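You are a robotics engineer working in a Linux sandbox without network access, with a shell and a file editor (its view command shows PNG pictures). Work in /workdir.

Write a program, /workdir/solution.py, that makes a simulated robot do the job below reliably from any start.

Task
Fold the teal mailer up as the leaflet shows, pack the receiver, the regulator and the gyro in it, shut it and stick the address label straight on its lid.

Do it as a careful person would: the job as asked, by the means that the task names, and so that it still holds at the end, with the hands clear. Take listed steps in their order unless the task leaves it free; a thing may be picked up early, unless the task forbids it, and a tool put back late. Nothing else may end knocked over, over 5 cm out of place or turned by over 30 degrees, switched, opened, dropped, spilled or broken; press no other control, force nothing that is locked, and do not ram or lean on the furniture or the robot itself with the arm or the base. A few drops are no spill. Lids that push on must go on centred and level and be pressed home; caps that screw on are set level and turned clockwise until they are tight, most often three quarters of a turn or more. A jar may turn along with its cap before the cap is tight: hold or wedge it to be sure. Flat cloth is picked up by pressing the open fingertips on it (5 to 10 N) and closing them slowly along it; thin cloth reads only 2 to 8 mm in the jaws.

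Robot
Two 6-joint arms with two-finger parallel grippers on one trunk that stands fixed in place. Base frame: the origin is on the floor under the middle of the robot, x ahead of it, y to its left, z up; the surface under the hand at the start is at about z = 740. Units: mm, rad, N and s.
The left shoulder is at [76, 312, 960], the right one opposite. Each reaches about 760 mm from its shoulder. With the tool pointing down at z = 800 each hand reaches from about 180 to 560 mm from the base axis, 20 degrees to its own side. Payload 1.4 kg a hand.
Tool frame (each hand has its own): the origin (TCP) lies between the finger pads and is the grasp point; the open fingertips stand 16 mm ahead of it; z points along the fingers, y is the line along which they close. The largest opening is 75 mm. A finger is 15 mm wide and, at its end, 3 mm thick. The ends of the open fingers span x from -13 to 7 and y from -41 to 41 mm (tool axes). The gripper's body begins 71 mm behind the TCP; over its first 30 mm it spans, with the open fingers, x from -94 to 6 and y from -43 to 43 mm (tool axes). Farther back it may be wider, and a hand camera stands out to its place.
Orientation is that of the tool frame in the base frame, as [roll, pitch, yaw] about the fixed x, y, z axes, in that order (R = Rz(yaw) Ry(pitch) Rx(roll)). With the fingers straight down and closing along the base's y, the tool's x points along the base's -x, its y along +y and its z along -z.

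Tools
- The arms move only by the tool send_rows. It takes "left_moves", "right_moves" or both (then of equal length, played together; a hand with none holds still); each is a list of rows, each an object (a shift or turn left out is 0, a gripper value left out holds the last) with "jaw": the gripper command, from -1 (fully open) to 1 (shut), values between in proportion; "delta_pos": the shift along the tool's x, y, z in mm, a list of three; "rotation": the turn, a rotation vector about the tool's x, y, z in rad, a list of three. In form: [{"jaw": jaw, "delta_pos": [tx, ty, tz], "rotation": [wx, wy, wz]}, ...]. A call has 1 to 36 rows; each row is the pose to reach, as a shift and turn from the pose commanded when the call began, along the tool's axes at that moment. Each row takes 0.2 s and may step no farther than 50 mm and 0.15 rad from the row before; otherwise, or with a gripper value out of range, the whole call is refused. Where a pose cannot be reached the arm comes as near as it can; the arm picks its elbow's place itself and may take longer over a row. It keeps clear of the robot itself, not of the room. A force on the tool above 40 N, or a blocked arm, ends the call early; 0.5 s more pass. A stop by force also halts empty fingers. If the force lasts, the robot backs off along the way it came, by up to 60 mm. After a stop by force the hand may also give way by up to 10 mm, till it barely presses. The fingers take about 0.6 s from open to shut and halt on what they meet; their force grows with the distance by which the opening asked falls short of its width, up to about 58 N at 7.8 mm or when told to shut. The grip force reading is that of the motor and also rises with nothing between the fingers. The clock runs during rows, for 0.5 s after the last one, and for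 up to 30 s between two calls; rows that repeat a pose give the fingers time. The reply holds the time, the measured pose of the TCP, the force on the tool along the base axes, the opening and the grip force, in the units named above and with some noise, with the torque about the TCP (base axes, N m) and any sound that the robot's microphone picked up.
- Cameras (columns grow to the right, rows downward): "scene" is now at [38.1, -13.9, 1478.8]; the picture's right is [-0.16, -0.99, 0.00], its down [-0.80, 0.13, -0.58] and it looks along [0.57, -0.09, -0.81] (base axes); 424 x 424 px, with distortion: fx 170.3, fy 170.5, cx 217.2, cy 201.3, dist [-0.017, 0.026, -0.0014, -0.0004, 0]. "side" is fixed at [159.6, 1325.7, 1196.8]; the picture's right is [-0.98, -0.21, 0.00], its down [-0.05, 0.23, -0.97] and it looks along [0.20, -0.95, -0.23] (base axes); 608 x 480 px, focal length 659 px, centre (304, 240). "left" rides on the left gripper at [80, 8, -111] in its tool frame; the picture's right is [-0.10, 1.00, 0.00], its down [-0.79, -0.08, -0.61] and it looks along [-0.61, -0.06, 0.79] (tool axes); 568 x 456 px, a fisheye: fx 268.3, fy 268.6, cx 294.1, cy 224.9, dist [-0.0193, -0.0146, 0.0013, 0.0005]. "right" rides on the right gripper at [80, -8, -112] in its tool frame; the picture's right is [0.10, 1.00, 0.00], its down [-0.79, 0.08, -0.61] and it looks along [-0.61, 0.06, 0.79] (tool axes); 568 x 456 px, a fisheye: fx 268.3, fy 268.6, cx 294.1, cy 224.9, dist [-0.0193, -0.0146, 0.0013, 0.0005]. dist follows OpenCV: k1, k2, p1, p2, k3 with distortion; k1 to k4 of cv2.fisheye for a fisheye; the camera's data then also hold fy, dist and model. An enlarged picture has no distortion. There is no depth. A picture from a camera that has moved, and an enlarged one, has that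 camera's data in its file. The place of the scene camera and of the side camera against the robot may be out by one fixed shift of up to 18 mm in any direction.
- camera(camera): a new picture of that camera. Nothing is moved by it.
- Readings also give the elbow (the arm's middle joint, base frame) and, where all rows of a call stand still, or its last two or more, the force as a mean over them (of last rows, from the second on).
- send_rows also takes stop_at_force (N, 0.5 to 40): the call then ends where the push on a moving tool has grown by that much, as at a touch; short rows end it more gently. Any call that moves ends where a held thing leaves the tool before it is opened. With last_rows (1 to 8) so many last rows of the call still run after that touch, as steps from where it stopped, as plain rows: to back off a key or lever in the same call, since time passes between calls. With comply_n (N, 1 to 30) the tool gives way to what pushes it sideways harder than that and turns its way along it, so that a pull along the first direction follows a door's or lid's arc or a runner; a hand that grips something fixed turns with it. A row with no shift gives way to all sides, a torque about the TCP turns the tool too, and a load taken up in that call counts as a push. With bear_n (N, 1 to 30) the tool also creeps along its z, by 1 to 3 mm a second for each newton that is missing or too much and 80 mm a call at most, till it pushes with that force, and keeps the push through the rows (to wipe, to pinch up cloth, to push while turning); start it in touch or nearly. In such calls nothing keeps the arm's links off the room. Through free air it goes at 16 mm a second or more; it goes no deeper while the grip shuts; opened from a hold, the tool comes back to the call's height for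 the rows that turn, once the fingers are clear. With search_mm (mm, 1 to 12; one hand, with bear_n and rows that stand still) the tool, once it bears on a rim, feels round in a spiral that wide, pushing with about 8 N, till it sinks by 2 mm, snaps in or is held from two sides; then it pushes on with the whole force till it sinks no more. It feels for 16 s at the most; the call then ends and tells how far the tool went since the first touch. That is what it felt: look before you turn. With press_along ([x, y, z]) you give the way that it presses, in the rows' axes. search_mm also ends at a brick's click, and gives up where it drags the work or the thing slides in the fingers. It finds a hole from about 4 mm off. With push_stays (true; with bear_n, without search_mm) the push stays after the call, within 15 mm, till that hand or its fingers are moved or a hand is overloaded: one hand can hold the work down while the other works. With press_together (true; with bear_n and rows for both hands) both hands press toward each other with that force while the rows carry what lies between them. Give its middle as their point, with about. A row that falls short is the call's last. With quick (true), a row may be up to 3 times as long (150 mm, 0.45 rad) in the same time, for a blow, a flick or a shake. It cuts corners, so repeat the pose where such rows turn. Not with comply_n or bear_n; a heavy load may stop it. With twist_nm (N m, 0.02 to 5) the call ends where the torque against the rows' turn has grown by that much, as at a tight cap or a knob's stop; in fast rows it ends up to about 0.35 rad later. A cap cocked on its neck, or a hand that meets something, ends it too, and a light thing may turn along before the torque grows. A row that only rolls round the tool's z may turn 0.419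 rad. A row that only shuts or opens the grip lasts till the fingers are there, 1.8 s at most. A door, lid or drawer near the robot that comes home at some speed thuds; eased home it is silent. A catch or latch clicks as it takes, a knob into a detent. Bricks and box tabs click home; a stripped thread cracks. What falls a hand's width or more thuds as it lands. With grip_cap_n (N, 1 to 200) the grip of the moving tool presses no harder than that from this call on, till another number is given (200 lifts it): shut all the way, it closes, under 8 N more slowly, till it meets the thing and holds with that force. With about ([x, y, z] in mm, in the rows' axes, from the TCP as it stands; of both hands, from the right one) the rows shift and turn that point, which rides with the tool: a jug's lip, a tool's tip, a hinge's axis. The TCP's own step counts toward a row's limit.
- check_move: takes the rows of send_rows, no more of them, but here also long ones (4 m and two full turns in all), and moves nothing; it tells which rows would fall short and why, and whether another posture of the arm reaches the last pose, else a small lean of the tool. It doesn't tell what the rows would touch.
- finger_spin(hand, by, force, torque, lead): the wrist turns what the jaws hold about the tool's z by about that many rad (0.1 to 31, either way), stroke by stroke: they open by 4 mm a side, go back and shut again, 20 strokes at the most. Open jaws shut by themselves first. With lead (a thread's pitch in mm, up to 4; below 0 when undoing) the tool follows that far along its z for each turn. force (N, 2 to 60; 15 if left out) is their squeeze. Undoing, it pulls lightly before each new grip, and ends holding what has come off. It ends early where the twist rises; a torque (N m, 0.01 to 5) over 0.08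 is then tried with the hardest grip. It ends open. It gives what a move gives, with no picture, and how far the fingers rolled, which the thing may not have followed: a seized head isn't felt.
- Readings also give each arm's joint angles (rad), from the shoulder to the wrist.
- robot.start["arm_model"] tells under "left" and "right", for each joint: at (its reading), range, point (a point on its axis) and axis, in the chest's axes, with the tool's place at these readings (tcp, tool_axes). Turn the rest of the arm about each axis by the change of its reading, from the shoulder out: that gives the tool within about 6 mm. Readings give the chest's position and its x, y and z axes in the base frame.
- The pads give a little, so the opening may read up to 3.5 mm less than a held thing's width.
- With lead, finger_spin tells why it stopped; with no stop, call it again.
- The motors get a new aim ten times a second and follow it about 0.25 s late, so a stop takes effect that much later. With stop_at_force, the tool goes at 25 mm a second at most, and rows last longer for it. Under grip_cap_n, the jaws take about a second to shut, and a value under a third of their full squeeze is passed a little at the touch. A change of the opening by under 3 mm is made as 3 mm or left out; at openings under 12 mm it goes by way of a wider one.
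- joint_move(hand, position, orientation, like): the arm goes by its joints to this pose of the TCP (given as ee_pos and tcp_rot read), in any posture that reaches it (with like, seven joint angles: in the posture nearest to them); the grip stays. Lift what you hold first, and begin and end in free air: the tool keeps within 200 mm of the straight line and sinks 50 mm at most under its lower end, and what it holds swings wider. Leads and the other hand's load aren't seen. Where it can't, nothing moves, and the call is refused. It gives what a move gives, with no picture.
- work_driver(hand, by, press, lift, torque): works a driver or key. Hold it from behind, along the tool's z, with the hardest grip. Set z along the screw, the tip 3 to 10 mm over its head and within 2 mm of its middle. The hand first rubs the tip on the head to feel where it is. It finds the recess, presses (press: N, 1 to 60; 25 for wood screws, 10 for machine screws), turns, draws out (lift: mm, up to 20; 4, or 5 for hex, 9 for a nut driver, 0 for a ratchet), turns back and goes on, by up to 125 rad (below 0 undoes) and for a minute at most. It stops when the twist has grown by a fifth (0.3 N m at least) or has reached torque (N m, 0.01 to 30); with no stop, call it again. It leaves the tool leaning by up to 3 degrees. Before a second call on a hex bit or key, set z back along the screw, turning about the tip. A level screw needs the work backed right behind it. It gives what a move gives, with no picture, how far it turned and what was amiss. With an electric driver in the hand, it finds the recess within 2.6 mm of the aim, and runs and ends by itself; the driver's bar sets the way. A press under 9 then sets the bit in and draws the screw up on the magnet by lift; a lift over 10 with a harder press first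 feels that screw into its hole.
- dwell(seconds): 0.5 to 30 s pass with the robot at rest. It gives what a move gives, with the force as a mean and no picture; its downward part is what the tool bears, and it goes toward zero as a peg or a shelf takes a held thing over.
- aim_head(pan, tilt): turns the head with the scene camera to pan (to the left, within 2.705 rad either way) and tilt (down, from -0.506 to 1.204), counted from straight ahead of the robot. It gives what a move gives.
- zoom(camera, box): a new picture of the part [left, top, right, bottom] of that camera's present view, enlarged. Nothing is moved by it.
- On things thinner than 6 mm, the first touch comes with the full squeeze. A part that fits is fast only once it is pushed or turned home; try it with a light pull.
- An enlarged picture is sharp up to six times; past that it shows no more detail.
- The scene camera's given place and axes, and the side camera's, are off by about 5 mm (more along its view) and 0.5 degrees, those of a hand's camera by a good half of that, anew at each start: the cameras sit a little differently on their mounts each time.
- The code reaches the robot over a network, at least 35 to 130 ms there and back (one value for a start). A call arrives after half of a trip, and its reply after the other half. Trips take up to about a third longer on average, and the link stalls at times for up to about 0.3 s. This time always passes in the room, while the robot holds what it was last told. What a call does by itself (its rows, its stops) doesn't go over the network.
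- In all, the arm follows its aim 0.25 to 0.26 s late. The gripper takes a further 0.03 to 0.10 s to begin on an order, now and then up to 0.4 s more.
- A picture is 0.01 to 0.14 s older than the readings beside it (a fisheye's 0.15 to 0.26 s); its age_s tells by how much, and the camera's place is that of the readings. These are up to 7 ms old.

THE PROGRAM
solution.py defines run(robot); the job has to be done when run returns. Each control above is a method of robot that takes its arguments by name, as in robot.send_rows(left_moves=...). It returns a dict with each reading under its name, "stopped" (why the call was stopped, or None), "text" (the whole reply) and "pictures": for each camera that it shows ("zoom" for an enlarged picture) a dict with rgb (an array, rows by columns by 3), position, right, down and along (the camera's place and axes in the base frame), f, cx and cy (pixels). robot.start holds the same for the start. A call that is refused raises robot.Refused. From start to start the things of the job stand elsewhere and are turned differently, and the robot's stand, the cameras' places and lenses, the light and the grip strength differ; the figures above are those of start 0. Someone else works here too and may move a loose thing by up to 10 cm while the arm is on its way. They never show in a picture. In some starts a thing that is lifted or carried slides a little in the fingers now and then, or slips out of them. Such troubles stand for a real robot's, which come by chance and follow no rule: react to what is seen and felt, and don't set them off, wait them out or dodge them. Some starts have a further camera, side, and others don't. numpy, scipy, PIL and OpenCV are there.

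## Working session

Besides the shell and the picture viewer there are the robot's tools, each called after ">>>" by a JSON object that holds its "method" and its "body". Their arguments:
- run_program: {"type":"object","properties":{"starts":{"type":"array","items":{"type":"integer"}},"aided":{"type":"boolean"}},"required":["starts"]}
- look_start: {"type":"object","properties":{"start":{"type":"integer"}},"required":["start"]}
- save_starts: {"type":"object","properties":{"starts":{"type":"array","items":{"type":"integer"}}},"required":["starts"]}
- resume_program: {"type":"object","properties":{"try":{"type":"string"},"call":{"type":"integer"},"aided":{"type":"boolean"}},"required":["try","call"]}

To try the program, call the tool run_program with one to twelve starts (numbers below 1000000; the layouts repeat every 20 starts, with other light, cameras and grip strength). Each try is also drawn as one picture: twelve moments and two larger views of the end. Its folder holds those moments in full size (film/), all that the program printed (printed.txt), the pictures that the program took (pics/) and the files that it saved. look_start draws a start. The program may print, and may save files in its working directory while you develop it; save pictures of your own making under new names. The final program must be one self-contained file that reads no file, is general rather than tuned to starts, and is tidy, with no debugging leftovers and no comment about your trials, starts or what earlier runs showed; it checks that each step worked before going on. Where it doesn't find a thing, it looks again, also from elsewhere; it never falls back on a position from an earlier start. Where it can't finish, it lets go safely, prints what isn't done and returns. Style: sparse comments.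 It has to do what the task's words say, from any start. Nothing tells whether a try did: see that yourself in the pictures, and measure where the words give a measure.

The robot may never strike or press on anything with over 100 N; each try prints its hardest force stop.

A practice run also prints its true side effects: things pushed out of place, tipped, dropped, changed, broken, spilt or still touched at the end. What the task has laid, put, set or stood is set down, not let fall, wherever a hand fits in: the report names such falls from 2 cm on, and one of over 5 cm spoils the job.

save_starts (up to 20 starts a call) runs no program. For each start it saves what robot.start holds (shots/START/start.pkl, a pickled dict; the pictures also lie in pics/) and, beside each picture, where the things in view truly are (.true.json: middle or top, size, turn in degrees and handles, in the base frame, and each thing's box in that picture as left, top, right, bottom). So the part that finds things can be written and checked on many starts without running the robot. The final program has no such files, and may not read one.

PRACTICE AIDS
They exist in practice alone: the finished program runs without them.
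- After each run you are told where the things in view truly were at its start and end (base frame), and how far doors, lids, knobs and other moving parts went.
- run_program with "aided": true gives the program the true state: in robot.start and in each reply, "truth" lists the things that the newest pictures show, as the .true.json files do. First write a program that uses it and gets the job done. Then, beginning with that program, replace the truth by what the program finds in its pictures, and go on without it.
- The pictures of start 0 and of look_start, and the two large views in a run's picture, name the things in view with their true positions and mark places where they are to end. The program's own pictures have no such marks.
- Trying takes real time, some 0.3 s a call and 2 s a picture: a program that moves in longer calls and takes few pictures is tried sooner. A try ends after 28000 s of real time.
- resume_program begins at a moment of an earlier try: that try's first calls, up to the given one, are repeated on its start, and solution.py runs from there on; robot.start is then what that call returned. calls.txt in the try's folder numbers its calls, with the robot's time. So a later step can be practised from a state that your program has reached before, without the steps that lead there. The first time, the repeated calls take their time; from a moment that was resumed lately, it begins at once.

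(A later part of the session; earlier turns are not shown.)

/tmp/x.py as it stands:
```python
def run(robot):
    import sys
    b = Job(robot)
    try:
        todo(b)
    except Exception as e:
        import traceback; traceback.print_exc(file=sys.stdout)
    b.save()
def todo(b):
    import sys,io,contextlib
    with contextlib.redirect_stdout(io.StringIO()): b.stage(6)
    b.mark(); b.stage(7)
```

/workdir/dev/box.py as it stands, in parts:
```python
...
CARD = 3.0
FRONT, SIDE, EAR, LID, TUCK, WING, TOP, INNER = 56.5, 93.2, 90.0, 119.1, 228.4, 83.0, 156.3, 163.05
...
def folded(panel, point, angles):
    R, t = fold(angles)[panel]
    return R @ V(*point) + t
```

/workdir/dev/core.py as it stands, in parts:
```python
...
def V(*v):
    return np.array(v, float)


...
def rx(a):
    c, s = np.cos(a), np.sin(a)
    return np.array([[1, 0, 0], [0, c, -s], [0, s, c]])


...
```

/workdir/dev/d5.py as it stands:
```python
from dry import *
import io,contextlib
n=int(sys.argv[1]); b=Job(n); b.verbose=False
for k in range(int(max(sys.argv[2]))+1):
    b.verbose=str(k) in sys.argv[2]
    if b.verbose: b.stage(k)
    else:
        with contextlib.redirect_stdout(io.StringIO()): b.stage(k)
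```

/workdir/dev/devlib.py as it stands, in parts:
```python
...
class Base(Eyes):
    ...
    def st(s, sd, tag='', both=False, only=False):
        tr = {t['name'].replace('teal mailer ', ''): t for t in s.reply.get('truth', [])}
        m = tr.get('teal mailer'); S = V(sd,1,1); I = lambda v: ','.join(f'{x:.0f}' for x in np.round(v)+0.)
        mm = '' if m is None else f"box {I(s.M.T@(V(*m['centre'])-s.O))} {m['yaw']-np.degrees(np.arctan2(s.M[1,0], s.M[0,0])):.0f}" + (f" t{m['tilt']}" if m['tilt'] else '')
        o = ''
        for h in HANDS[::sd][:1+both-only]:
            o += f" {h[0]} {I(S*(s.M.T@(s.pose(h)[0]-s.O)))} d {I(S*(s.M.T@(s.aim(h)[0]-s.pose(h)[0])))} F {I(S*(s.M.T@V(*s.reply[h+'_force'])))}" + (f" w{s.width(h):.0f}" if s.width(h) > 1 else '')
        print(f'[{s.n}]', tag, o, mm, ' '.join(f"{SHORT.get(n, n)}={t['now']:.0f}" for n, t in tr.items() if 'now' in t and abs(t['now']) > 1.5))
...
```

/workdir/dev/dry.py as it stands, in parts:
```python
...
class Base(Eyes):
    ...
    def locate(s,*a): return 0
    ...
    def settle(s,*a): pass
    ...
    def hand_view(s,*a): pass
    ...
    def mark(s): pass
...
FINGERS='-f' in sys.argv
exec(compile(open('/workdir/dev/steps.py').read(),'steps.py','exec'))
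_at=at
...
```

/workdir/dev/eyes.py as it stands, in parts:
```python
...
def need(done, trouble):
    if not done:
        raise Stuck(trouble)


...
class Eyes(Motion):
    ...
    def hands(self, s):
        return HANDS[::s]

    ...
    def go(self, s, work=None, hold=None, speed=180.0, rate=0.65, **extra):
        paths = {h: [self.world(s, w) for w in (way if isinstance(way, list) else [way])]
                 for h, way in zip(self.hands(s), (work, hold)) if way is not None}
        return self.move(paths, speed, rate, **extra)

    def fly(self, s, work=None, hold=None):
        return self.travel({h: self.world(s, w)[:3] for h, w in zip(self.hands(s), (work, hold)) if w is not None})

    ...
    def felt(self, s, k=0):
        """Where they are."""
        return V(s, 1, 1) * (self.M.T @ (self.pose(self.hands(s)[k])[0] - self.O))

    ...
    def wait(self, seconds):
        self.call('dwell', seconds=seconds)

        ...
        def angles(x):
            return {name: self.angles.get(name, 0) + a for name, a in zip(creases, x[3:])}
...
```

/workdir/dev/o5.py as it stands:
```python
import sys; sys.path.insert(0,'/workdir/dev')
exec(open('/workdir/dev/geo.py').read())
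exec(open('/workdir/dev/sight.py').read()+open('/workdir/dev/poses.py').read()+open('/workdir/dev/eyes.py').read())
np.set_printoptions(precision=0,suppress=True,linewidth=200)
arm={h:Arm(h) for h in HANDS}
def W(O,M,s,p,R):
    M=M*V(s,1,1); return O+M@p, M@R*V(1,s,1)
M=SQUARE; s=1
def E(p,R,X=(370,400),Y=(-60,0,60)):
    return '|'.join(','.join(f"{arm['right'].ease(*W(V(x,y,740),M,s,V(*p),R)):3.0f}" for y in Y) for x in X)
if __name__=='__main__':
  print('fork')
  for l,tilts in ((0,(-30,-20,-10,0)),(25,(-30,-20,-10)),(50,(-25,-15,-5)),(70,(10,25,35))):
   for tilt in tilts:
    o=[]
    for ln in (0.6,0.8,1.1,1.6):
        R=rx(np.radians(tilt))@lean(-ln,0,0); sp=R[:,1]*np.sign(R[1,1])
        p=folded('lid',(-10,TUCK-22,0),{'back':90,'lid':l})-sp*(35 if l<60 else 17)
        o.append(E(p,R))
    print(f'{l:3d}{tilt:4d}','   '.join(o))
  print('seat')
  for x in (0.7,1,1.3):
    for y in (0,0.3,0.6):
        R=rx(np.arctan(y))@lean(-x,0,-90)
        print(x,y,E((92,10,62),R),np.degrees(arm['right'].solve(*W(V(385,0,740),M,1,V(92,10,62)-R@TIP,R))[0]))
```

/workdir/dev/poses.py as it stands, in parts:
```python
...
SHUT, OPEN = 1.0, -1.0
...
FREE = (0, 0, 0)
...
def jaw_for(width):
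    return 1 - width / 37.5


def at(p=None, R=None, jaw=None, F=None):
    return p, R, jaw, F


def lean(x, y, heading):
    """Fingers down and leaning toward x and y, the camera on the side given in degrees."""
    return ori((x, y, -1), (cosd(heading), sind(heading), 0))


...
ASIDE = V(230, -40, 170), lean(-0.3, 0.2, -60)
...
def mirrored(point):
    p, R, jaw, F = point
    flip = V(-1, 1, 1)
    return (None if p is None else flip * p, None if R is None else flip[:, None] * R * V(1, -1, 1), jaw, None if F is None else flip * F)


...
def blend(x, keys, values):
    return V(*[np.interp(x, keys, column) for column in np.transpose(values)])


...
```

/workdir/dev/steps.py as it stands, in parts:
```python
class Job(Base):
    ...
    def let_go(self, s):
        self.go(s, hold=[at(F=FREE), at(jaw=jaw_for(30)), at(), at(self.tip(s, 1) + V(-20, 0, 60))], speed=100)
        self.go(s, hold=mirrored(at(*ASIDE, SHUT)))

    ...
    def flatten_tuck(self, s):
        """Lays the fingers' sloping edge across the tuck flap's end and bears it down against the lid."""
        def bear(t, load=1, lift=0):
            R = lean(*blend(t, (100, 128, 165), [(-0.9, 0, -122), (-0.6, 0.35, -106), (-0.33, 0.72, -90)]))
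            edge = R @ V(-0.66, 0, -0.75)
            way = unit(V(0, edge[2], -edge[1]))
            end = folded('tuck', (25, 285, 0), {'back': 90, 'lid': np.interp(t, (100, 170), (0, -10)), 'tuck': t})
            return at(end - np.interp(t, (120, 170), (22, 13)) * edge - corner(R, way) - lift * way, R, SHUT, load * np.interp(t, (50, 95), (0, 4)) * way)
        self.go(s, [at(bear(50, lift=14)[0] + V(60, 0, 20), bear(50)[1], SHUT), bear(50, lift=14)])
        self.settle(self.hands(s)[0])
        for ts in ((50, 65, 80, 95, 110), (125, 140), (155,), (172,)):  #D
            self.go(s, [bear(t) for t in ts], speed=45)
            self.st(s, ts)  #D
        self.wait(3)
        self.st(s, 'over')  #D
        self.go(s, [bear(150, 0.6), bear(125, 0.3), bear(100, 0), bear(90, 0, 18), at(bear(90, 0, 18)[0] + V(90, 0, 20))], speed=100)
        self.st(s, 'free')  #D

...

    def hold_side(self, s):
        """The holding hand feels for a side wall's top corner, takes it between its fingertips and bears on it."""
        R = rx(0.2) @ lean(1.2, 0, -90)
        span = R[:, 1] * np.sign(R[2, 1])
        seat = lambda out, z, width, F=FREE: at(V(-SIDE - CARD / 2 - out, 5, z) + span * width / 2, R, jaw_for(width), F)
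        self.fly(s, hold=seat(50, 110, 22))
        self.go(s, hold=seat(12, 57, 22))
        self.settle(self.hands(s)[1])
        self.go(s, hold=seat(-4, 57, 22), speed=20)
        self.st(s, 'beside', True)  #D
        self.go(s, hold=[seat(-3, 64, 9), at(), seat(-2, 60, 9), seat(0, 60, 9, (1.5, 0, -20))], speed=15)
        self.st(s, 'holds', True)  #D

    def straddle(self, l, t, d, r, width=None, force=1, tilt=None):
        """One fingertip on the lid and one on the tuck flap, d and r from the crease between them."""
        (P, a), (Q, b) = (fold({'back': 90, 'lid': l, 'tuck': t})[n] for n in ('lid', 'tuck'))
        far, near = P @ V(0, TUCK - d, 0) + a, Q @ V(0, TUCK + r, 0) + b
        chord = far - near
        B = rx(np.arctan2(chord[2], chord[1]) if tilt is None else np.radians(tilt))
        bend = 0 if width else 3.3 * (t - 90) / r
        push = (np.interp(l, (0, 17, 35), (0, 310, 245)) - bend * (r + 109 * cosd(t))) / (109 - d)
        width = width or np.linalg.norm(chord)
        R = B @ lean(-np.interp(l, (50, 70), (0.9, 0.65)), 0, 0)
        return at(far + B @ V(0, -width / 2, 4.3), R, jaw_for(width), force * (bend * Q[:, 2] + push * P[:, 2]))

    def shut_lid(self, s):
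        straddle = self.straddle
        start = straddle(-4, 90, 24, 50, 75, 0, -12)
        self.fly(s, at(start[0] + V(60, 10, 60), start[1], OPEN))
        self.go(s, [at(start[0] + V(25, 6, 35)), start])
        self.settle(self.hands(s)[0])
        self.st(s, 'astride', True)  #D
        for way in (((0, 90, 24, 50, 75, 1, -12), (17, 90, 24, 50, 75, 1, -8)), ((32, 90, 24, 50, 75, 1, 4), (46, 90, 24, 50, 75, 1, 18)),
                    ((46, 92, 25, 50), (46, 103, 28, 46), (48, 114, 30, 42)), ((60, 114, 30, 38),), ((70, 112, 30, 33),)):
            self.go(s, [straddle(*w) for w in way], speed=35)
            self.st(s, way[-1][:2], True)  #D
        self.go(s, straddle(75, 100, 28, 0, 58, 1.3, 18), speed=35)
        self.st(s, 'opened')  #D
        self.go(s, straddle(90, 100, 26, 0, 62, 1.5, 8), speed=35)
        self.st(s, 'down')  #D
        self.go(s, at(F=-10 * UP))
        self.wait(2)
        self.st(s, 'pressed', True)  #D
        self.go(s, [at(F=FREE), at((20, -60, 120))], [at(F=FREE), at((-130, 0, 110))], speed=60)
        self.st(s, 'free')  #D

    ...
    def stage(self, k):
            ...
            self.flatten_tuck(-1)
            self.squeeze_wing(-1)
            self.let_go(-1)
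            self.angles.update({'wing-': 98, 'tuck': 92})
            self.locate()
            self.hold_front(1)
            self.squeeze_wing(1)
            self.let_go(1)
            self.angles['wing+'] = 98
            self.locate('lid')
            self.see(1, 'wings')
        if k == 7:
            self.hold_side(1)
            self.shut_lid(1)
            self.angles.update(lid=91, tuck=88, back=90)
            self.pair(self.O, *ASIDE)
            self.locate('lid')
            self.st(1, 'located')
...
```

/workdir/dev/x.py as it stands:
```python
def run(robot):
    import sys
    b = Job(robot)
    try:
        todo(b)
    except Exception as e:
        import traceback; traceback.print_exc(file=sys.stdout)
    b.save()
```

>>> {"method": "resume_program", "body": {"try": "083_start4", "call": 227, "aided": true}}

```text
start 4: the program ran to its end; ended at 681 s after 75 calls; force stops 0; side effects: ml box lid is still touched; ml box flap is still touched; picture: runs/088_start4/film.png
truly, at the start (base frame, mm): teal mailer middle [258.0, -112.0, 741.0], turned -104.0 degrees; receiver middle [343.0, 270.0, 752.0], turned -10.0 degrees; teal mailer inside top [262.0, -113.0, 743.0], turned -104.0 degrees; regulator middle [335.0, 195.0, 753.0], turned -3.0 degrees; gyro middle [351.0, 345.0, 752.0], turned -1.0 degrees; address label middle [328.0, -466.0, 815.0], turned -94.0 degrees; teal mailer back wall middle [343.0, -134.0, 741.0], turned to -0.0 degrees (shut 90.0, open 0.0); teal mailer left inner wall middle [306.0, 76.0, 741.0], turned to 0.0 degrees (shut 90.0, open 0.0); teal mailer left wall top middle [297.0, 43.0, 741.0], turned to 0.0 degrees (shut 90.0, open 0.0); teal mailer left back ear middle [370.0,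 -22.0, 741.0], turned to 0.0 degrees (shut 90.0, open 0.0); teal mailer left outer wall middle [289.0, 9.0, 741.0], turned to -0.0 degrees (shut 90.0, open 0.0); teal mailer lid middle [427.0, -155.0, 741.0], turned to -0.0 degrees (shut 90.0, open 0.0); teal mailer right back ear middle [314.0, -245.0, 741.0], turned to 0.0 degrees (shut 90.0, open 0.0); spares tray middle [343.0, 270.0, 746.0], turned -7.0 degrees; teal mailer front wall middle [173.0, -91.0, 741.0], turned to 0.0 degrees (shut 90.0, open 0.0); teal mailer right outer wall middle [227.0, -234.0, 741.0], turned to -0.0 degrees (shut 90.0, open 0.0)
truly, at the end (base frame, mm): teal mailer middle [299.0, -179.0, 817.0], turned -148.0 degrees; receiver middle [315.0, -202.0, 813.0], turned -65.0 degrees; teal mailer inside top [301.0, -182.0, 817.0], turned -148.0 degrees; regulator middle [357.0, -179.0, 800.0], turned -65.0 degrees; gyro middle [274.0, -236.0, 825.0], turned -65.0 degrees; address label middle [328.0, -466.0, 815.0], turned -94.0 degrees; teal mailer lid middle [367.0, -244.0, 899.0], turned to 12.5 degrees (shut 90.0, open 0.0); teal mailer tuck flap middle [373.0, -223.0, 955.0], turned to 94.0 degrees (shut 90.0, open 0.0); teal mailer right lid wing middle [292.0, -265.0, 926.0], turned to 97.2 degrees (shut 90.0, open 0.0); teal mailer right wall top middle [253.0, -240.0, 896.0], turned to 91.0 degrees (shut 90.0, open 0.0); teal mailer back wall middle [335.0, -233.0, 821.0], turned to 89.5 degrees (shut 90.0, open 0.0); teal mailer left lid wing middle [421.0, -184.0, 883.0], turned to 96.7 degrees (shut 90.0, open 0.0); teal mailer right inner wall middle [243.0, -231.0, 868.0], turned to 88.3 degrees (shut 90.0, open 0.0); teal mailer right outer wall middle [237.0, -234.0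, 869.0], turned to 89.6 degrees (shut 90.0, open 0.0); teal mailer front wall middle [291.0, -139.0, 868.0], turned to 89.7 degrees (shut 90.0, open 0.0); teal mailer right front ear middle [227.0, -206.0, 881.0], turned to 89.5 degrees (shut 90.0, open 0.0)
truly, parts that move: teal mailer back wall turns from 90 (shut) to 0 (open) degrees: -0 at the start, -0 to 91.2 on the way, 89.5 at the end; teal mailer left inner wall turns from 90 (shut) to 0 (open) degrees: 0 at the start, 0 to 88.3 on the way, 88.3 at the end; teal mailer left wall top turns from 90 (shut) to 0 (open) degrees: 0 at the start, 0 to 92.8 on the way, 89.5 at the end; teal mailer left back ear turns from 90 (shut) to 0 (open) degrees: 0 at the start, 0 to 0 on the way, 0 at the end; teal mailer left outer wall turns from 90 (shut) to 0 (open) degrees: -0 at the start, -0 to 89.6 on the way, 89.5 at the end; teal mailer lid turns from 90 (shut) to 0 (open) degrees: -0 at the start, -23.6 to 51.2 on the way, 12.5 at the end; teal mailer right back ear turns from 90 (shut) to 0 (open) degrees: 0 at the start, 0 to 0 on the way, 0 at the end; teal mailer front wall turns from 90 (shut) to 0 (open) degrees: 0 at the start, 0 to 89.7 on the way, 89.7 at the end
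Li=87 Lo=90 F=88 Rt=92 L=-8 Ri=87 Ro=90 T=81
[277] over  r 61,65,110 d -10,-8,3 F 3,0,2 w5 box -5,4,2 4 Rw=172 Lt=92 Li=87 Lo=90 F=88 Rt=92 L=-3 Ri=87 Ro=90 T=80
[278] free  r 170,31,151 d 0,-1,-1 F -1,-2,-1 w60 box -5,3,2 4 t1 Lt=92 Li=88 Lo=90 F=89 Rw=98 Lw=97 B=90 Rt=92 L=-8 Ro=90
  locate False [0.8 2.6] 0.9 {'lid': -7} 204 0.92
[282] wings  r 174,28,152 d -1,-2,-2 F 0,1,-2 w60 box 0,1,1 -0 Rw=98 Rt=92 Ro=90 Ri=88 Lw=97 T=80 Lt=92 L=-8 Lo=90
MARK 282
[285] beside  r 174,28,152 d -1,-2,-2 F 0,0,-1 w60 l -86,2,63 d 3,1,3 F -1,1,1 w22 box 1,1,1 -0 Lt=92 Lo=90 Li=88 Lw=97 Rw=98 B=90 F=89 L=-8 Rt=92 T=80
[286] holds  r 174,29,152 d -1,-2,-2 F -2,-1,0 w60 l -125,-29,3 d 33,34,60 F 0,0,4 w8 box 6,0,1 1 Lo=90 Li=88 Lt=92 Rw=98 Rt=92 Lw=97 F=89 Ro=90 Ri=88
[288] astride  r -3,45,179 d 3,-17,-18 F 2,2,6 w75 l -125,-30,3 d 33,34,60 F 0,0,3 w8 box -9,-2,2 3 t1 T=80 Lo=90 Li=88 Lt=92 L=-15 Rw=97 Lw=97 F=89 B=90
[289] (17, 90)  r 5,-34,139 d -5,30,17 F 0,2,1 w75 l -125,-30,3 d 33,34,60 F 1,1,4 w8 box -6,-54,1 -1 T=80 Lo=90 Li=88 L=-4 Lt=92 Rw=97 Lw=97 Rt=92 B=91
[290] (46, 90)  r 5,-52,110 d -5,11,7 F 1,0,6 w75 l -125,-30,3 d 33,34,60 F 0,0,4 w8 box -7,-68,1 -4 L=7 Lo=90 T=98 Li=88 Rw=97 Lt=92 Rt=92 B=91 Lw=97 Ri=88
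[291] (48, 114)  r 3,-21,111 d -3,-1,1 F 2,-2,11 w54 l -125,-30,3 d 33,34,60 F 0,0,3 w8 box -7,-68,2 -1 L=4 T=116 Lo=90 Li=88 Rw=97 Lt=92 B=90 Rt=92 Lw=97 Ri=88
[292] (60, 114)  r -5,-23,108 d 5,-7,-12 F 2,-2,10 w54 l -125,-30,3 d 33,34,60 F 0,1,4 w8 box -17,-61,1 -3 L=14 Lo=90 Li=88 T=116 Lt=92 Rw=97 B=91 Rt=92 Lw=97 Ri=88
[293] (70, 112)  r -12,-25,107 d 12,-10,-24 F 6,-3,11 w54 l -125,-30,3 d 33,34,60 F 0,0,4 w8 box -26,-58,2 -7 L=17 Lo=90 Li=88 T=116 Lt=92 Rw=97 B=91 Rt=92 Lw=97 Ri=88
[294] opened  r -7,-40,98 d 7,-10,-16 F 2,-4,13 w58 box -24,-51,2 -2 Lo=90 Li=88 L=19 Lt=91 Rw=97 T=92 Rt=91 Lw=97 B=91 Ri=88
[295] down  r -9,-21,93 d 9,-37,-27 F 3,0,13 w63 box -24,-46,23 -2 t23 Lo=90 Li=88 L=41 T=92 Rw=97 Lt=91 Rt=91 F=90 Ri=88 Ro=90
[297] pressed  r -8,-18,87 d 8,-40,-21 F 1,1,16 w62 l -125,-30,3 d 33,34,60 F 0,0,5 w8 box -22,-47,27 -0 t27 Lo=90 L=51 Li=88 T=88 Rw=97 Lt=91 Rt=91 F=90 Ri=88 Ro=90
[298] free  r 25,-68,108 d -5,8,12 F -1,2,-3 w62 box 11,-88,4 2 t3 L=15 T=86 Rw=97 Rt=91 Lw=97 B=89 Ri=88 Ro=90 F=90 Lt=90
  locate False [0. 0.] 0.0 {'lid': 91} 0 0.0
  locate True [-2.6 -5.7] -3.3 {'lid': 90} 10 0.04
[302] located  r 232,-49,161 d -1,12,9 F 0,-2,-2 w53 box 181,-90,77 -57 t30 L=12 T=94 Rw=97 Rt=91 B=90 Lw=97 Ri=88 Ro=90 F=90 Lt=90
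MARK 302
```

```bash
cd /workdir; ./p 88 | head -24; cat dev/pl2_90.txt
```

```text
[230] holds  r 280,-153,211 d 0,2,-1 F 0,-1,-1 l -59,-60,36 d 3,2,2 F 1,0,19 w3 box 1,-1,3 -0 t2 F=89 B=90
[232] shifted  r 400,-154,211 d 0,2,-1 F 0,-1,0 l -59,-63,34 d 3,5,4 F 1,-1,16 w3 box 0,-3,3 0 t2 F=89 B=90
  locate False [-3.   0.4] -0.3 {} 165 0.76
[235] pinch  r 115,58,117 d -1,3,6 F 1,-1,0 w3 box 0,0,3 0 t1 F=89 L=-4 B=89
[237] over  r 68,28,118 d 3,4,6 F 1,-1,-1 w3 box 0,1,2 0 t1 Rw=112 F=88 L=-3
[238] free  r 121,-2,166 d 1,-3,-3 F -1,1,0 w30 box -1,1,3 0 t1 F=89 Rw=62 B=89
  locate False [-0.1  0.9] 0.4 {} 239 0.93
[245] holds  l 230,-37,170 d -1,-1,0 F -1,0,0 r -58,-60,35 d 2,2,3 F 1,-1,18 w2 box 0,1,3 -0 t1 F=89 Rw=62 B=89
[247] pinch  l 113,59,121 d 1,2,2 F 0,1,1 w2 box 0,1,3 -0 t1 F=89 Rw=62 L=-3
[249] over  l 71,31,123 d 0,1,1 F 2,-2,1 w2 box 0,1,2 -0 t1 Lw=112 F=88 L=-2
[250] free  l 121,-3,166 d 1,-3,-4 F -1,2,1 w30 box 1,1,3 -0 t2 F=89 Lw=62 Rw=61 B=89
[252] pinch  l 57,70,203 d 1,1,3 F 0,1,0 w3 box 1,1,2 -0 t1 F=89 Lw=62 L=-5 Rw=61 B=89
[254] over  l 57,62,173 d 1,2,0 F 1,-1,3 w3 box 1,2,1 -0 Lw=62 F=88 T=93 L=-11 B=86 Rw=61
[255] free  l 111,23,215 d 1,0,-4 F -1,1,-1 w24 box 1,2,2 -0 t1 F=89 Lw=62 Rw=61 T=51 B=89
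MARK 255
[257] (50, 65, 80, 95, 110)  l 7,-6,150 d -1,-6,-1 F -2,0,3 box 1,2,1 -0 T=106 F=88 L=-3 Lw=62 Rw=61 B=89
[258] (125, 140)  l 10,27,128 d 2,-12,-10 F 0,-1,1 box 1,2,1 -0 T=123 L=-11 F=88 Lw=62 Rw=61 B=86
[259] (155,)  l 14,41,117 d 2,-10,-8 F 1,-3,2 box 1,2,1 -0 T=133 L=-14 F=88 Lw=62 B=85 Rw=61
[260] (172,)  l 17,58,110 d 2,-9,-7 F 1,-4,0 box 1,2,1 -0 L=-24 T=140 F=88 Lw=62 B=85 Rw=61
[261] over  l 17,59,110 d 1,-9,-7 F 1,-4,1 box 1,2,1 -0 L=-24 T=140 F=88 Lw=62 B=85 Rw=61
[262] free  l 96,-27,207 d -1,-1,-1 F -1,-1,-1 box 1,2,2 -0 t1 F=88 Lw=62 Rw=61 B=89 T=81 L=-8
[264] swept  l 66,54,115 d -8,-7,-2 F 5,0,1 w34 box 3,5,2 -2 t1 Lw=116 F=88 L=-6 T=81
[266] over  l 63,67,113 d -12,-10,0 F 5,0,3 w5 box 5,7,2 -4 Lw=172 F=88 T=81
[267] free  l 170,30,151 d 0,0,-1 F -1,0,0 w60 box 4,6,3 -3 t1 F=89 Rw=61 B=90 L=-6
[0.74 0.94] [47.4, 23.4, 52.9, -2.8, 46.4, 27.5, 45.2, 1.3, 47.8, 28.9, 40.1, -2.9, 115.6, 1.0, -0.4]
[0.82 1.  ] [49.5, 22.9, 52.8, -3.3, 46.5, 27.2, 45.5, 1.9, 47.0, 28.6, 39.6, -1.4, 115.9, 1.1, -0.5]
[0.86 1.  ] [49.8, 22.3, 53.1, -2.7, 47.6, 25.2, 43.9, 0.1, 46.5, 27.4, 39.3, -2.1, 115.5, 1.1, -0.8]
[0.92 1.  ] [50.5, 22.2, 52.6, -2.2, 47.7, 23.7, 42.2, 0.4, 46.3, 28.2, 38.4, -0.5, 115.6, 1.2, -0.3]
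[0.97 1.  ] [52.4, 21.2, 51.2, -1.7, 47.7, 22.2, 41.6, 0.8, 44.2, 27.9, 38.1, 0.6, 115.6, 1.2, -0.3]
. . . . . . .   . . . . . . .   . . . . . . .   . . . . . . .   . . . . . . .
L 0 T 90 off 0,0 F 0.0,0.0 []
L 0 T 90 off 1,0 F 0.1,0.0 [(1, 'l', 20, 0.1)]
L 16 T 90 off 1,-0 F 3.4,1.0 [(1, 'l', 21, 3.6)]
L 31 T 90 off 1,0 F 2.6,1.6 [(1, 'l', 21, 3.0)]
L 52 T 90 off 0,-0 F 1.7,2.2 [(1, 'l', 21, 2.7)]
L 53 T 92 off -2,-2 F 1.4,2.1 [(-1, 't', 50, 0.2), (1, 'l', 20, 2.6)]
L 51 T 96 off -3,-2 F 1.1,2.1 [(-1, 't', 47, 0.5), (1, 'l', 20, 2.3)]
L 50 T 100 off -3,-2 F 0.7,2.1 [(-1, 't', 43, 0.8), (1, 'l', 20, 2.2)]
L 49 T 104 off -3,-3 F 0.4,2.2 [(-1, 't', 41, 1.2), (1, 'l', 22, 2.2)]
L 49 T 108 off -4,-3 F 0.0,2.3 [(-1, 't', 39, 1.6), (1, 'l', 24, 2.2)]
L 48 T 112 off -4,-3 F -0.2,2.4 [(-1, 't', 37, 2.0), (1, 'l', 26, 2.4)]
L 61 T 115 off 1,-1 F -0.6,3.0 [(-1, 't', 37, 2.2), (1, 'l', 30, 3.3)]
L 73 T 111 off 1,-1 F -1.4,3.1 [(-1, 't', 30, 2.3), (1, 'l', 32, 3.4)]
```

```bash
cd /workdir; cat > dev/x1.py <<'E'
def todo(b):
    import sys
    sys.stdout=open('out.txt','w',buffering=1)
    b.let_go(-1); b.locate(); s=1
    for ln,w,bias in ((1.2,9,1.5),(1.0,11,2.5)):
        R = rx(0.2) @ lean(ln, 0, -90)
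        span = R[:, 1] * np.sign(R[2, 1])
        seat = lambda out, z, width, F=FREE: at(V(-SIDE - CARD / 2 - out, 5, z) + span * width / 2, R, jaw_for(width), F)
        b.fly(s, hold=seat(50, 110, 22))
        b.go(s, hold=seat(12, 57, 22)); b.st(-1,'out')
        b.settle(b.hands(s)[1])
        b.go(s, hold=seat(-4, 57, 22), speed=20); b.st(-1,'beside')
        b.go(s, hold=[seat(-3, 63, w),at()], speed=15); b.st(-1,'closed')
        b.hand_view('left')
        b.go(s, hold=[seat(-2, 58, w)], speed=15); b.st(-1,'down')
        for f in (2,5,10,15,20):
            b.go(s, hold=seat(0, 59, w, (bias*min(1,f/10), 0, -f)), speed=15); b.st(-1,f)
            if b.felt(-1)[2]<50: break
        b.wait(3); b.st(-1,'waited')
        b.go(s, hold=[at(F=FREE),seat(30,90,22)]); b.go(s,hold=mirrored(at(*ASIDE))); b.locate()
E
./mk "dev/x.py dev/x1.py" 85 261 4
```

```text
(no output)
```

>>> {"method": "resume_program", "body": {"try": "085_start4", "call": 261, "aided": true}}

```text
start 4: the program ran to its end; ended at 629 s after 30 calls; force stops 0; side effects: none; picture: runs/089_start4/film.png
truly, at the start (base frame, mm): teal mailer middle [258.0, -112.0, 741.0], turned -104.0 degrees; receiver middle [343.0, 270.0, 752.0], turned -10.0 degrees; teal mailer inside top [262.0, -113.0, 743.0], turned -104.0 degrees; regulator middle [335.0, 195.0, 753.0], turned -3.0 degrees; gyro middle [351.0, 345.0, 752.0], turned -1.0 degrees; address label middle [328.0, -466.0, 815.0], turned -94.0 degrees; teal mailer back wall middle [343.0, -134.0, 741.0], turned to -0.0 degrees (shut 90.0, open 0.0); teal mailer left inner wall middle [306.0, 76.0, 741.0], turned to 0.0 degrees (shut 90.0, open 0.0); teal mailer left wall top middle [297.0, 43.0, 741.0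], turned to 0.0 degrees (shut 90.0, open 0.0); teal mailer left back ear middle [370.0, -22.0, 741.0], turned to 0.0 degrees (shut 90.0, open 0.0); teal mailer left outer wall middle [289.0, 9.0, 741.0], turned to -0.0 degrees (shut 90.0, open 0.0); teal mailer lid middle [427.0, -155.0, 741.0], turned to -0.0 degrees (shut 90.0, open 0.0); teal mailer right back ear middle [314.0, -245.0, 741.0], turned to 0.0 degrees (shut 90.0, open 0.0); spares tray middle [343.0, 270.0, 746.0], turned -7.0 degrees; teal mailer front wall middle [173.0, -91.0, 741.0], turned to 0.0 degrees (shut 90.0, open 0.0); teal mailer right outer wall middle [227.0, -234.0, 741.0], turned to -0.0 degrees (shut 90.0, open 0.0)
truly, at the end (base frame, mm): teal mailer middle [380.0, -12.0, 741.0], turned -90.0 degrees; receiver middle [375.0, -11.0, 751.0], turned 1.0 degrees; teal mailer inside top [384.0, -12.0, 743.0], turned -90.0 degrees; regulator middle [372.0, 41.0, 752.0], turned 1.0 degrees; gyro middle [369.0, -59.0, 751.0], turned -1.0 degrees; address label middle [328.0, -466.0, 815.0], turned -94.0 degrees; teal mailer right lid wing middle [415.0, -90.0, 860.0], turned to 98.0 degrees (shut 90.0, open 0.0); teal mailer right wall top middle [380.0, -102.0, 804.0], turned to 92.2 degrees (shut 90.0, open 0.0); teal mailer left lid wing middle [414.0, 67.0, 860.0], turned to 97.6 degrees (shut 90.0, open 0.0); spares tray middle [346.0, 267.0, 746.0], turned -7.0 degrees; teal mailer left wall top middle [379.0, 78.0, 804.0], turned to 91.9 degrees (shut 90.0, open 0.0); teal mailer right outer wall middle [380.0, -105.0, 773.0], turned to 89.6 degrees (shut 90.0, open 0.0); teal mailer right inner wall middle [380.0, -98.0, 773.0], turned to 87.2 degrees (shut 90.0, open 0.0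); teal mailer left outer wall middle [379.0, 82.0, 773.0], turned to 89.6 degrees (shut 90.0, open 0.0); teal mailer left inner wall middle [379.0, 75.0, 773.0], turned to 87.5 degrees (shut 90.0, open 0.0); teal mailer tuck flap middle [439.0, -11.0, 942.0], turned to 0.0 degrees (shut 90.0, open 0.0)
truly, parts that move: teal mailer back wall turns from 90 (shut) to 0 (open) degrees: -0 at the start, -0 to 89.7 on the way, 89.7 at the end; teal mailer left inner wall turns from 90 (shut) to 0 (open) degrees: 0 at the start, 0 to 87.5 on the way, 87.5 at the end; teal mailer left wall top turns from 90 (shut) to 0 (open) degrees: 0 at the start, 0 to 92.1 on the way, 91.9 at the end; teal mailer left back ear turns from 90 (shut) to 0 (open) degrees: 0 at the start, 0 to 89.6 on the way, 89.5 at the end; teal mailer left outer wall turns from 90 (shut) to 0 (open) degrees: -0 at the start, -0 to 89.9 on the way, 89.6 at the end; teal mailer lid turns from 90 (shut) to 0 (open) degrees: -0 at the start, -0.9 to -0 on the way, -0.7 at the end; teal mailer right back ear turns from 90 (shut) to 0 (open) degrees: 0 at the start, 0 to 0 on the way, 0 at the end; teal mailer front wall turns from 90 (shut) to 0 (open) degrees: 0 at the start, 0 to 89.4 on the way, 89.4 at the end
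```

```bash
cd /workdir; cat > o <<'E'
#!/bin/bash
cat /workdir/runs/$(printf %03d $1)_start${2:-*}/out.txt | sed -E 's/ (Lfe|Rfe|Lbe|Rbe|Lo|Ro)=(89|90)//g; s/ [LR][ti]=(8[5-9]|9[0-5])//g; s/ [LR]w=9[6-9]//g; s/ [FB]=(8[89]|9[01])//g; s/np.float64//g' | cut -c1-${W:-170}
E
chmod +x o; ./o 89
```

```text
  locate False [ 0.4 -0.7] -0.1 {} 180 0.89
[266] out  l 101,3,66 d -1,0,0 F 1,-1,1 w22 box 0,1,1 -0
[267] beside  l 85,2,64 d -1,2,1 F 0,-1,1 w22 box 3,1,1 -0
[268] closed  l 89,6,66 d 0,-2,1 F -1,-1,0 w8 box 7,1,1 -0
[270] down  l 89,8,62 d 0,-3,0 F 0,1,1 w8 box 7,1,1 -0
[271] 2  l 93,4,58 d -1,0,5 F 0,-1,1 w8 box 7,1,1 -0
[272] 5  l 99,-3,44 d -7,7,18 F 0,1,1 w8 box 7,1,1 -0
[273] waited  l 99,-3,44 d -7,7,18 F 0,0,0 w8 box 7,1,1 -0
  locate False [-0.3 -6.6] 0.3 {} 187 0.91
[278] out  l 97,5,66 d 2,-2,-1 F 1,0,1 w22 box 0,1,1 -0
[279] beside  l 85,5,64 d -2,-1,0 F 1,-1,1 w22 box 2,1,1 -0
[280] closed  l 89,5,65 d -1,-1,2 F -1,1,0 w11 box 6,1,1 -0
[282] down  l 89,6,63 d -1,-2,-1 F 0,0,0 w11 box 6,1,1 -0
[283] 2  l 92,3,59 d -1,1,4 F -1,1,2 w11 box 6,1,1 -0
[284] 5  l 92,3,58 d -1,1,5 F 0,0,5 w12 box 6,1,1 -0
[285] 10  l 91,2,57 d 0,2,6 F 1,0,8 w12 box 6,1,1 -0
[286] 15  l 91,2,56 d 0,3,7 F 0,1,13 w12 box 6,1,1 -0
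[287] 20  l 92,1,55 d -1,4,8 F 0,1,18 w12 box 6,1,1 -0
[288] waited  l 92,0,55 d -1,4,8 F 1,1,18 w12 box 6,1,1 -0
  locate False [-0.  -5.6] -0.0 {} 180 0.9
MARK 291
```

```bash
cd /workdir; python3 - <<'E'
s=open('/workdir/dev/steps.py').read()
s=s.replace("(100, 128, 165), [(-0.9, 0, -122), (-0.6, 0.35, -106), (-0.33, 0.72, -90)]","(122, 146, 172), [(-0.9, 0, -122), (-0.7, 0.2, -112), (-0.4, 0.5, -96)]")
s=s.replace("'lid': np.interp(t, (100, 170), (0, -10)), 'tuck': t})\n            return at(end - np.interp(t, (120, 170), (22, 13)) * edge","'lid': np.interp(t, (90, 135, 170), (0, -10, -14)), 'tuck': t})\n            return at(end - np.interp(t, (100, 150), (20, 10)) * edge")
s=s.replace("((50, 65, 80, 95, 110), (125, 140), (155,), (172,))","((50, 65, 80, 95, 110), (125,), (140,), (152,), (163,), (174,))")
a=s.index('    def hold_side'); b=s.index('    def straddle')
s=s[:a]+'''    def hold_side(self, s):
        """The holding hand nudges a side wall, takes its top corner between the fingertips and bears on it."""
        R = rx(0.2) @ lean(1.1, 0, -90)
        self.fly(s, hold=at((-150, 5, 120), R, jaw_for(22)))
        self.go(s, hold=at((-100, 5, 66)))
        self.settle(self.hands(s)[1])
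        self.go(s, hold=[at((-85, 5, 66)), at((-85, 5, 64), jaw=jaw_for(12)), at(), at()], speed=20)
        self.st(s, 'beside', True)  #D
        self.go(s, hold=[at((-85, 5, 59)), at(F=(2, 0, -20))], speed=15)
        self.st(s, 'holds', True)  #D
        need(self.felt(s, 1)[2] > 50, 'side wall missed')

'''+s[b:]
a=s.index('    def shut_lid'); b=s.index("        self.go(s, straddle(75")
s=s[:a]+'''    def shut_lid(self, s):
        straddle = self.straddle
        rest = self.angles['lid']
        wide = lambda l, force=1: straddle(l, 90, 22, 0, 75, force, np.interp(l, (0, 20, 50), (-14, -4, 24)))
        start = wide(rest - 5, 0)
        self.fly(s, at(start[0] + V(60, 10, 60), start[1], OPEN))
        self.go(s, [at(start[0] + V(25, 6, 35)), start])
        self.settle(self.hands(s)[0])
        self.st(s, 'astride', True)  #D
        for way in ([wide(rest, 0), wide(17)], [wide(33), wide(50)], [straddle(50, 94, 22, 50), straddle(48, 103, 23, 43), straddle(46, 115, 28, 39)],
                    [straddle(60, 115, 28, 38)], [straddle(71, 113, 28, 33)]):
            self.go(s, way, speed=35)
            self.st(s, '', True)  #D
'''+s[b:]
s=s.replace("            self.angles['wing+'] = 98\n            self.locate('lid')","            self.angles.update({'wing+': 98, 'lid': 0})\n            self.locate('lid')")
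open('/workdir/dev/steps.py','w').write(s)
E
cat > dev/o7.py <<'E'
from o5 import *
for t in (50,122,135,146,160,172):
    R = lean(*blend(t,(122, 146, 172), [(-0.9, 0, -122), (-0.7, 0.2, -112), (-0.4, 0.5, -96)])); e=R@V(-.66,0,-.75); print(t,round(np.degrees(np.arctan2(e[2],e[1]))),t+np.interp(t, (90, 135, 170), (0, -10, -14))-90,e*100)
E
cd dev; python3 o7.py; cd ..; python3 dev/d5.py 4 67 -f | grep -E "flatten|shut_lid|hold_side" | sed -E 's/ [lr] finger:(front|top.|inner.|outer.)=-?[0-9]//g'| cut -c1-220
```

```text
50 32 -40.0 [71. 60. 37.]
122 32 24.888888888888886 [71. 60. 37.]
135 41 35.0 [68. 55. 48.]
146 49 44.74285714285713 [65. 50. 57.]
160 62 57.14285714285714 [55. 39. 74.]
172 72 68.0 [42. 28. 86.]
  flatten_tuck:321
  flatten_tuck:324 l finger:tuck=-1
  flatten_tuck:324 l finger:wing-=-0 l finger:tuck=-1 l finger:lid=0 l body:wing-=8 l body:lid=9
  flatten_tuck:324 l finger:wing-=1 l finger:tuck=0 l body:wing-=5
  flatten_tuck:324 l finger:wing-=1 l finger:tuck=0 l body:wing-=4
  flatten_tuck:324 l finger:tuck=1 l finger:lid=1 l body:wing-=4
  flatten_tuck:324 l finger:tuck=1 l finger:lid=1 l body:wing-=6
  flatten_tuck:328 l finger:wing-=-0 l finger:tuck=-1 l finger:lid=0 l body:wing-=4 l body:lid=9
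  hold_side:350
  hold_side:352 l finger:back ear-=0
  shut_lid:373 r m=13j4 l finger:back ear-=0
  shut_lid:374 r finger:lid=0
  shut_lid:379 r finger:lid=1
  shut_lid:379 r finger:lid=1 l finger:wing-=-0
  shut_lid:379 r finger:tuck=1 r finger:lid=1 l finger:wing-=-0
  shut_lid:379 r finger:lid=1 l finger:wing-=-0
  shut_lid:379 r finger:lid=2 l finger:wing-=-0
  shut_lid:381 r finger:lid=2 l finger:wing-=-0
  shut_lid:383 r finger:lid=2 l finger:lid=-0 l finger:wing-=-0
  shut_lid:385 r finger:lid=2 l finger:lid=-0 l finger:wing-=-0
  shut_lid:388 r finger:lid=2 l finger:lid=-0 l finger:wing-=-0
```

```bash
cd /workdir; python3 - <<'E'
s=open('/workdir/dev/steps.py').read()
s=s.replace("end = folded('tuck', (25, 285, 0)","end = folded('tuck', (np.interp(t, (90, 140), (20, 0)), 285, 0)")
s=s.replace("jaw=jaw_for(12)), at(), at()], speed=20)","jaw=jaw_for(10.5)), at(), at()], speed=20)")
s=s.replace("        need(self.felt(s, 1)[2] > 50, 'side wall missed')\n","        x, _, z = self.felt(s, 1)\n        need(z > 50, 'side wall missed')\n        self.O = self.O + self.M[:, 0] * s * (x + SIDE - 2)\n")
s=s.replace("(0, 20, 50), (-14, -4, 24)","(0, 20, 50), (-10, -2, 24)")
open('/workdir/dev/steps.py','w').write(s)
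E
python3 dev/d5.py 4 67 -f | grep -E "flatten|shut_lid|hold_side" | sed -E 's/ [lr] finger:(front|top.|inner.|outer.)=-?[0-9]//g'| cut -c1-220; cat > dev/x1.py <<'E'
def todo(b):
    import sys
    sys.stdout=open('out.txt','w',buffering=1)
    b.stage(6); b.mark(); b.stage(7)
E
./mk "dev/x.py dev/x1.py" 83 227 4
```

```text
  flatten_tuck:321
  flatten_tuck:324 l finger:tuck=-1 l finger:lid=0 l body:wing-=7 l body:lid=4
  flatten_tuck:324 l finger:tuck=-1 l finger:lid=-0 l body:wing-=-0 l body:lid=2 l body:tuck=1
  flatten_tuck:324 l finger:tuck=-1 l finger:lid=1 l body:wing-=0 l body:lid=0 l body:tuck=1
  flatten_tuck:324 l finger:tuck=-0 l finger:lid=-0 l body:wing-=0 l body:lid=-0 l body:tuck=2
  flatten_tuck:324 l finger:tuck=1 l finger:lid=2 l body:wing-=8 l body:tuck=8 l body:lid=2
  flatten_tuck:324 l finger:tuck=1 l finger:lid=0 l body:lid=7
  flatten_tuck:328 l finger:tuck=-1 l finger:lid=-0 l body:wing-=-0 l body:tuck=1 l body:lid=0
  hold_side:350
  hold_side:352 l finger:back ear-=0
  shut_lid:375
  shut_lid:376 r finger:tuck=2 r finger:lid=0
  shut_lid:381 r finger:lid=1
  shut_lid:381 r finger:lid=1
  shut_lid:381 r finger:tuck=1 r finger:lid=1
  shut_lid:381 r finger:lid=1
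  shut_lid:381 r finger:lid=2
  shut_lid:383 r finger:lid=2
  shut_lid:385 r finger:lid=2
  shut_lid:387 r finger:lid=2
  shut_lid:390 r finger:lid=2
```

>>> {"method": "resume_program", "body": {"try": "083_start4", "call": 227, "aided": true}}

```text
start 4: the program ran to its end; ended at 682 s after 75 calls; force stops 0; side effects: none; picture: runs/090_start4/film.png
truly, at the start (base frame, mm): teal mailer middle [258.0, -112.0, 741.0], turned -104.0 degrees; receiver middle [343.0, 270.0, 752.0], turned -10.0 degrees; teal mailer inside top [262.0, -113.0, 743.0], turned -104.0 degrees; regulator middle [335.0, 195.0, 753.0], turned -3.0 degrees; gyro middle [351.0, 345.0, 752.0], turned -1.0 degrees; address label middle [328.0, -466.0, 815.0], turned -94.0 degrees; teal mailer back wall middle [343.0, -134.0, 741.0], turned to -0.0 degrees (shut 90.0, open 0.0); teal mailer left inner wall middle [306.0, 76.0, 741.0], turned to 0.0 degrees (shut 90.0, open 0.0); teal mailer left wall top middle [297.0, 43.0, 741.0], turned to 0.0 degrees (shut 90.0, open 0.0); teal mailer left back ear middle [370.0, -22.0, 741.0], turned to 0.0 degrees (shut 90.0, open 0.0); teal mailer left outer wall middle [289.0, 9.0, 741.0], turned to -0.0 degrees (shut 90.0, open 0.0); teal mailer lid middle [427.0, -155.0, 741.0], turned to -0.0 degrees (shut 90.0, open 0.0); teal mailer right back ear middle [314.0, -245.0, 741.0], turned to 0.0 degrees (shut 90.0, open 0.0); spares tray middle [343.0, 270.0, 746.0], turned -7.0 degrees; teal mailer front wall middle [173.0, -91.0, 741.0], turned to 0.0 degrees (shut 90.0, open 0.0); teal mailer right outer wall middle [227.0, -234.0, 741.0], turned to -0.0 degrees (shut 90.0, open 0.0)
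truly, at the end (base frame, mm): teal mailer middle [380.0, -9.0, 741.0], turned -94.0 degrees; receiver middle [378.0, -8.0, 751.0], turned -3.0 degrees; teal mailer inside top [384.0, -9.0, 743.0], turned -94.0 degrees; regulator middle [376.0, 43.0, 752.0], turned -3.0 degrees; gyro middle [370.0, -57.0, 751.0], turned -5.0 degrees; address label middle [328.0, -466.0, 815.0], turned -94.0 degrees; teal mailer right wall top middle [374.0, -99.0, 804.0], turned to 91.5 degrees (shut 90.0, open 0.0); spares tray middle [346.0, 267.0, 746.0], turned -7.0 degrees; teal mailer right lid wing middle [370.0, -87.0, 803.0], turned to 97.1 degrees (shut 90.0, open 0.0); teal mailer left wall top middle [386.0, 81.0, 804.0], turned to 92.7 degrees (shut 90.0, open 0.0); teal mailer left lid wing middle [381.0, 70.0, 803.0], turned to 98.2 degrees (shut 90.0, open 0.0); teal mailer right outer wall middle [374.0, -102.0, 773.0], turned to 89.6 degrees (shut 90.0, open 0.0); teal mailer right inner wall middle [374.0, -95.0, 773.0], turned to 87.8 degrees (shut 90.0, open 0.0); teal mailer left outer wall middle [386.0, 85.0, 773.0], turned to 89.6 degrees (shut 90.0, open 0.0); teal mailer left inner wall middle [386.0, 78.0, 773.0], turned to 86.7 degrees (shut 90.0, open 0.0); teal mailer lid middle [384.0, -9.0, 824.0], turned to 67.6 degrees (shut 90.0, open 0.0)
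truly, parts that move: teal mailer back wall turns from 90 (shut) to 0 (open) degrees: -0 at the start, -0 to 91.2 on the way, 91.2 at the end; teal mailer left inner wall turns from 90 (shut) to 0 (open) degrees: 0 at the start, 0 to 87.9 on the way, 86.7 at the end; teal mailer left wall top turns from 90 (shut) to 0 (open) degrees: 0 at the start, 0 to 94 on the way, 92.7 at the end; teal mailer left back ear turns from 90 (shut) to 0 (open) degrees: 0 at the start, 0 to 0 on the way, 0 at the end; teal mailer left outer wall turns from 90 (shut) to 0 (open) degrees: -0 at the start, -0 to 90.4 on the way, 89.6 at the end; teal mailer lid turns from 90 (shut) to 0 (open) degrees: -0 at the start, -12.5 to 91.5 on the way, 67.6 at the end; teal mailer right back ear turns from 90 (shut) to 0 (open) degrees: 0 at the start, 0 to 0 on the way, 0 at the end; teal mailer front wall turns from 90 (shut) to 0 (open) degrees: 0 at the start, 0 to 89.8 on the way, 89.4 at the end
```

```bash
cd /workdir; ./o 90 | tail -n +13
```

```text
[254] over  l 58,63,172 d 0,1,1 F 1,-3,2 w3 box 2,1,1 -1 Lw=62 T=94 L=-11 B=86 Rw=62
[255] free  l 112,23,215 d 0,0,-4 F -1,2,0 w24 box 2,1,2 -1 t1 Lw=62 Rw=62 T=51
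MARK 255
[257] (50, 65, 80, 95, 110)  l 2,-3,150 d -7,-3,6 F 2,-3,2 box 2,1,1 -1 T=112 L=-4 Lw=62 Rw=61
[258] (125,)  l 1,14,142 d -9,-7,3 F 4,-4,4 box 2,1,1 -1 T=124 L=-9 Lw=62 Rw=61 B=87
[259] (140,)  l 0,25,130 d -13,-5,3 F 3,-2,1 box 2,2,1 -1 T=136 L=-11 Lw=62 Rw=61 B=86
[260] (152,)  l 2,38,117 d -12,-6,6 F 1,-2,0 box 2,2,1 -1 T=148 L=-12 Lw=62 B=86 Rw=61
[261] (163,)  l 5,47,107 d -13,-5,7 F 1,-1,0 box 2,2,1 -1 L=-12 T=158 Lw=62 B=85 Rw=61
[262] (174,)  l 6,57,99 d -12,-4,7 F 3,-6,-1 box 3,2,2 -1 L=-12 T=166 Lw=62 B=85 Rw=61
[263] over  l 6,58,100 d -13,-4,7 F 2,-3,0 box 3,3,2 -1 L=-12 T=166 Lw=62 B=85 Rw=61
[264] free  l 92,-23,209 d 0,-3,-2 F -2,0,0 box 3,3,2 -1 t1 Rw=61 Lw=62 T=97
[266] swept  l 61,45,113 d -3,2,0 F 1,0,0 w34 box 3,3,2 -1 t1 Lw=123 T=97
[268] over  l 54,58,113 d -3,-1,0 F 2,-1,1 w6 box 3,3,2 -1 Lw=172 T=97
[269] free  l 172,33,154 d -2,-3,-4 F -1,0,-1 w60 box 3,3,2 -1 t1 Rw=61 T=97
  locate False [ 0.7 -1.9] -0.7 {} 235 0.94
[275] holds  r 229,-37,169 d -1,-1,1 F 0,-1,0 l -59,-59,36 d 3,0,2 F 1,0,15 w3 box 1,2,3 -0 t2 T=97
[277] swept  r 56,42,112 d 2,5,1 F 2,-1,2 w34 box 0,3,3 1 t1 Rw=129 L=-2 T=97
[279] over  r 51,57,111 d 0,0,2 F 3,-1,2 w6 box -1,4,2 1 t1 Rw=172 T=97
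[280] free  r 169,31,151 d 1,-1,-1 F 1,1,-1 w60 box -1,4,3 1 t1
  locate False [3.  1.5] 0.5 {'lid': 2} 228 0.95
[284] wings  r 172,27,154 d 0,-2,-4 F -1,-1,-1 w60 box 0,0,1 0 T=97
MARK 284
[287] beside  r 172,28,154 d 0,-2,-4 F 1,0,1 w60 l -86,5,64 d 1,0,0 F -1,-1,1 w10 box 5,0,1 0 T=97
[288] holds  r 172,28,154 d 0,-2,-4 F -1,0,-2 w60 l -87,3,54 d 2,2,5 F -2,1,20 w11 box 5,0,1 0 T=97
[290] astride  r 0,26,161 d 0,1,1 F 0,3,2 w75 l -91,3,54 d 2,2,5 F -2,-1,19 w11 box 1,0,1 0 T=97
[291]   r 1,-8,153 d -1,3,2 F -1,5,1 w75 l -91,3,54 d 2,2,5 F -3,1,19 w11 box 1,0,1 0 T=97 L=15
[292]   r 0,-44,111 d 0,-1,-1 F -1,3,1 w75 l -91,3,54 d 2,2,5 F -2,0,20 w11 box 1,0,1 0 T=97 L=45
[293]   r 3,-29,109 d -3,8,8 F 0,-3,1 w39 l -91,3,54 d 1,2,5 F -1,0,20 w11 box 1,-1,1 -1 T=112 L=51
[294]   r 2,-36,89 d -2,5,8 F 0,0,2 w38 l -91,3,54 d 1,2,5 F -2,1,20 w11 box 1,-1,1 -1 T=115 L=63
[295]  ! stopped in row 3 (right hand): the held thing left the tool; the commanded pose is now the measured one
[295]   r 2,-37,80 d 0,0,0 F 0,-1,2 w36 l -88,6,62 d 0,0,0 F 0,0,0 w10 box 5,1,1 -3 T=116 L=71
[296] opened  r 3,-55,74 d -3,4,8 F 0,-1,2 w58 box 5,-1,1 -4 T=99 L=78
[297] down  r 3,-58,60 d -3,0,6 F 1,-1,3 w62 box 5,-1,1 -4 T=96 L=91
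[299] pressed  r 5,-59,58 d -5,1,7 F 0,-1,9 w62 l -89,6,59 d 1,-1,3 F 0,0,2 w10 box 5,-1,1 -4 T=96 L=92
[300] free  r 21,-61,119 d -1,1,1 F 0,-1,-1 w62 box 6,-1,1 -4 T=104 L=68
  locate False [-1.9 -4.8] -3.4 {'lid': 102} 209 0.96
[302] located  r 228,-23,169 d 0,-1,1 F 1,1,-1 box 1,1,1 -0 L=68
MARK 302
```

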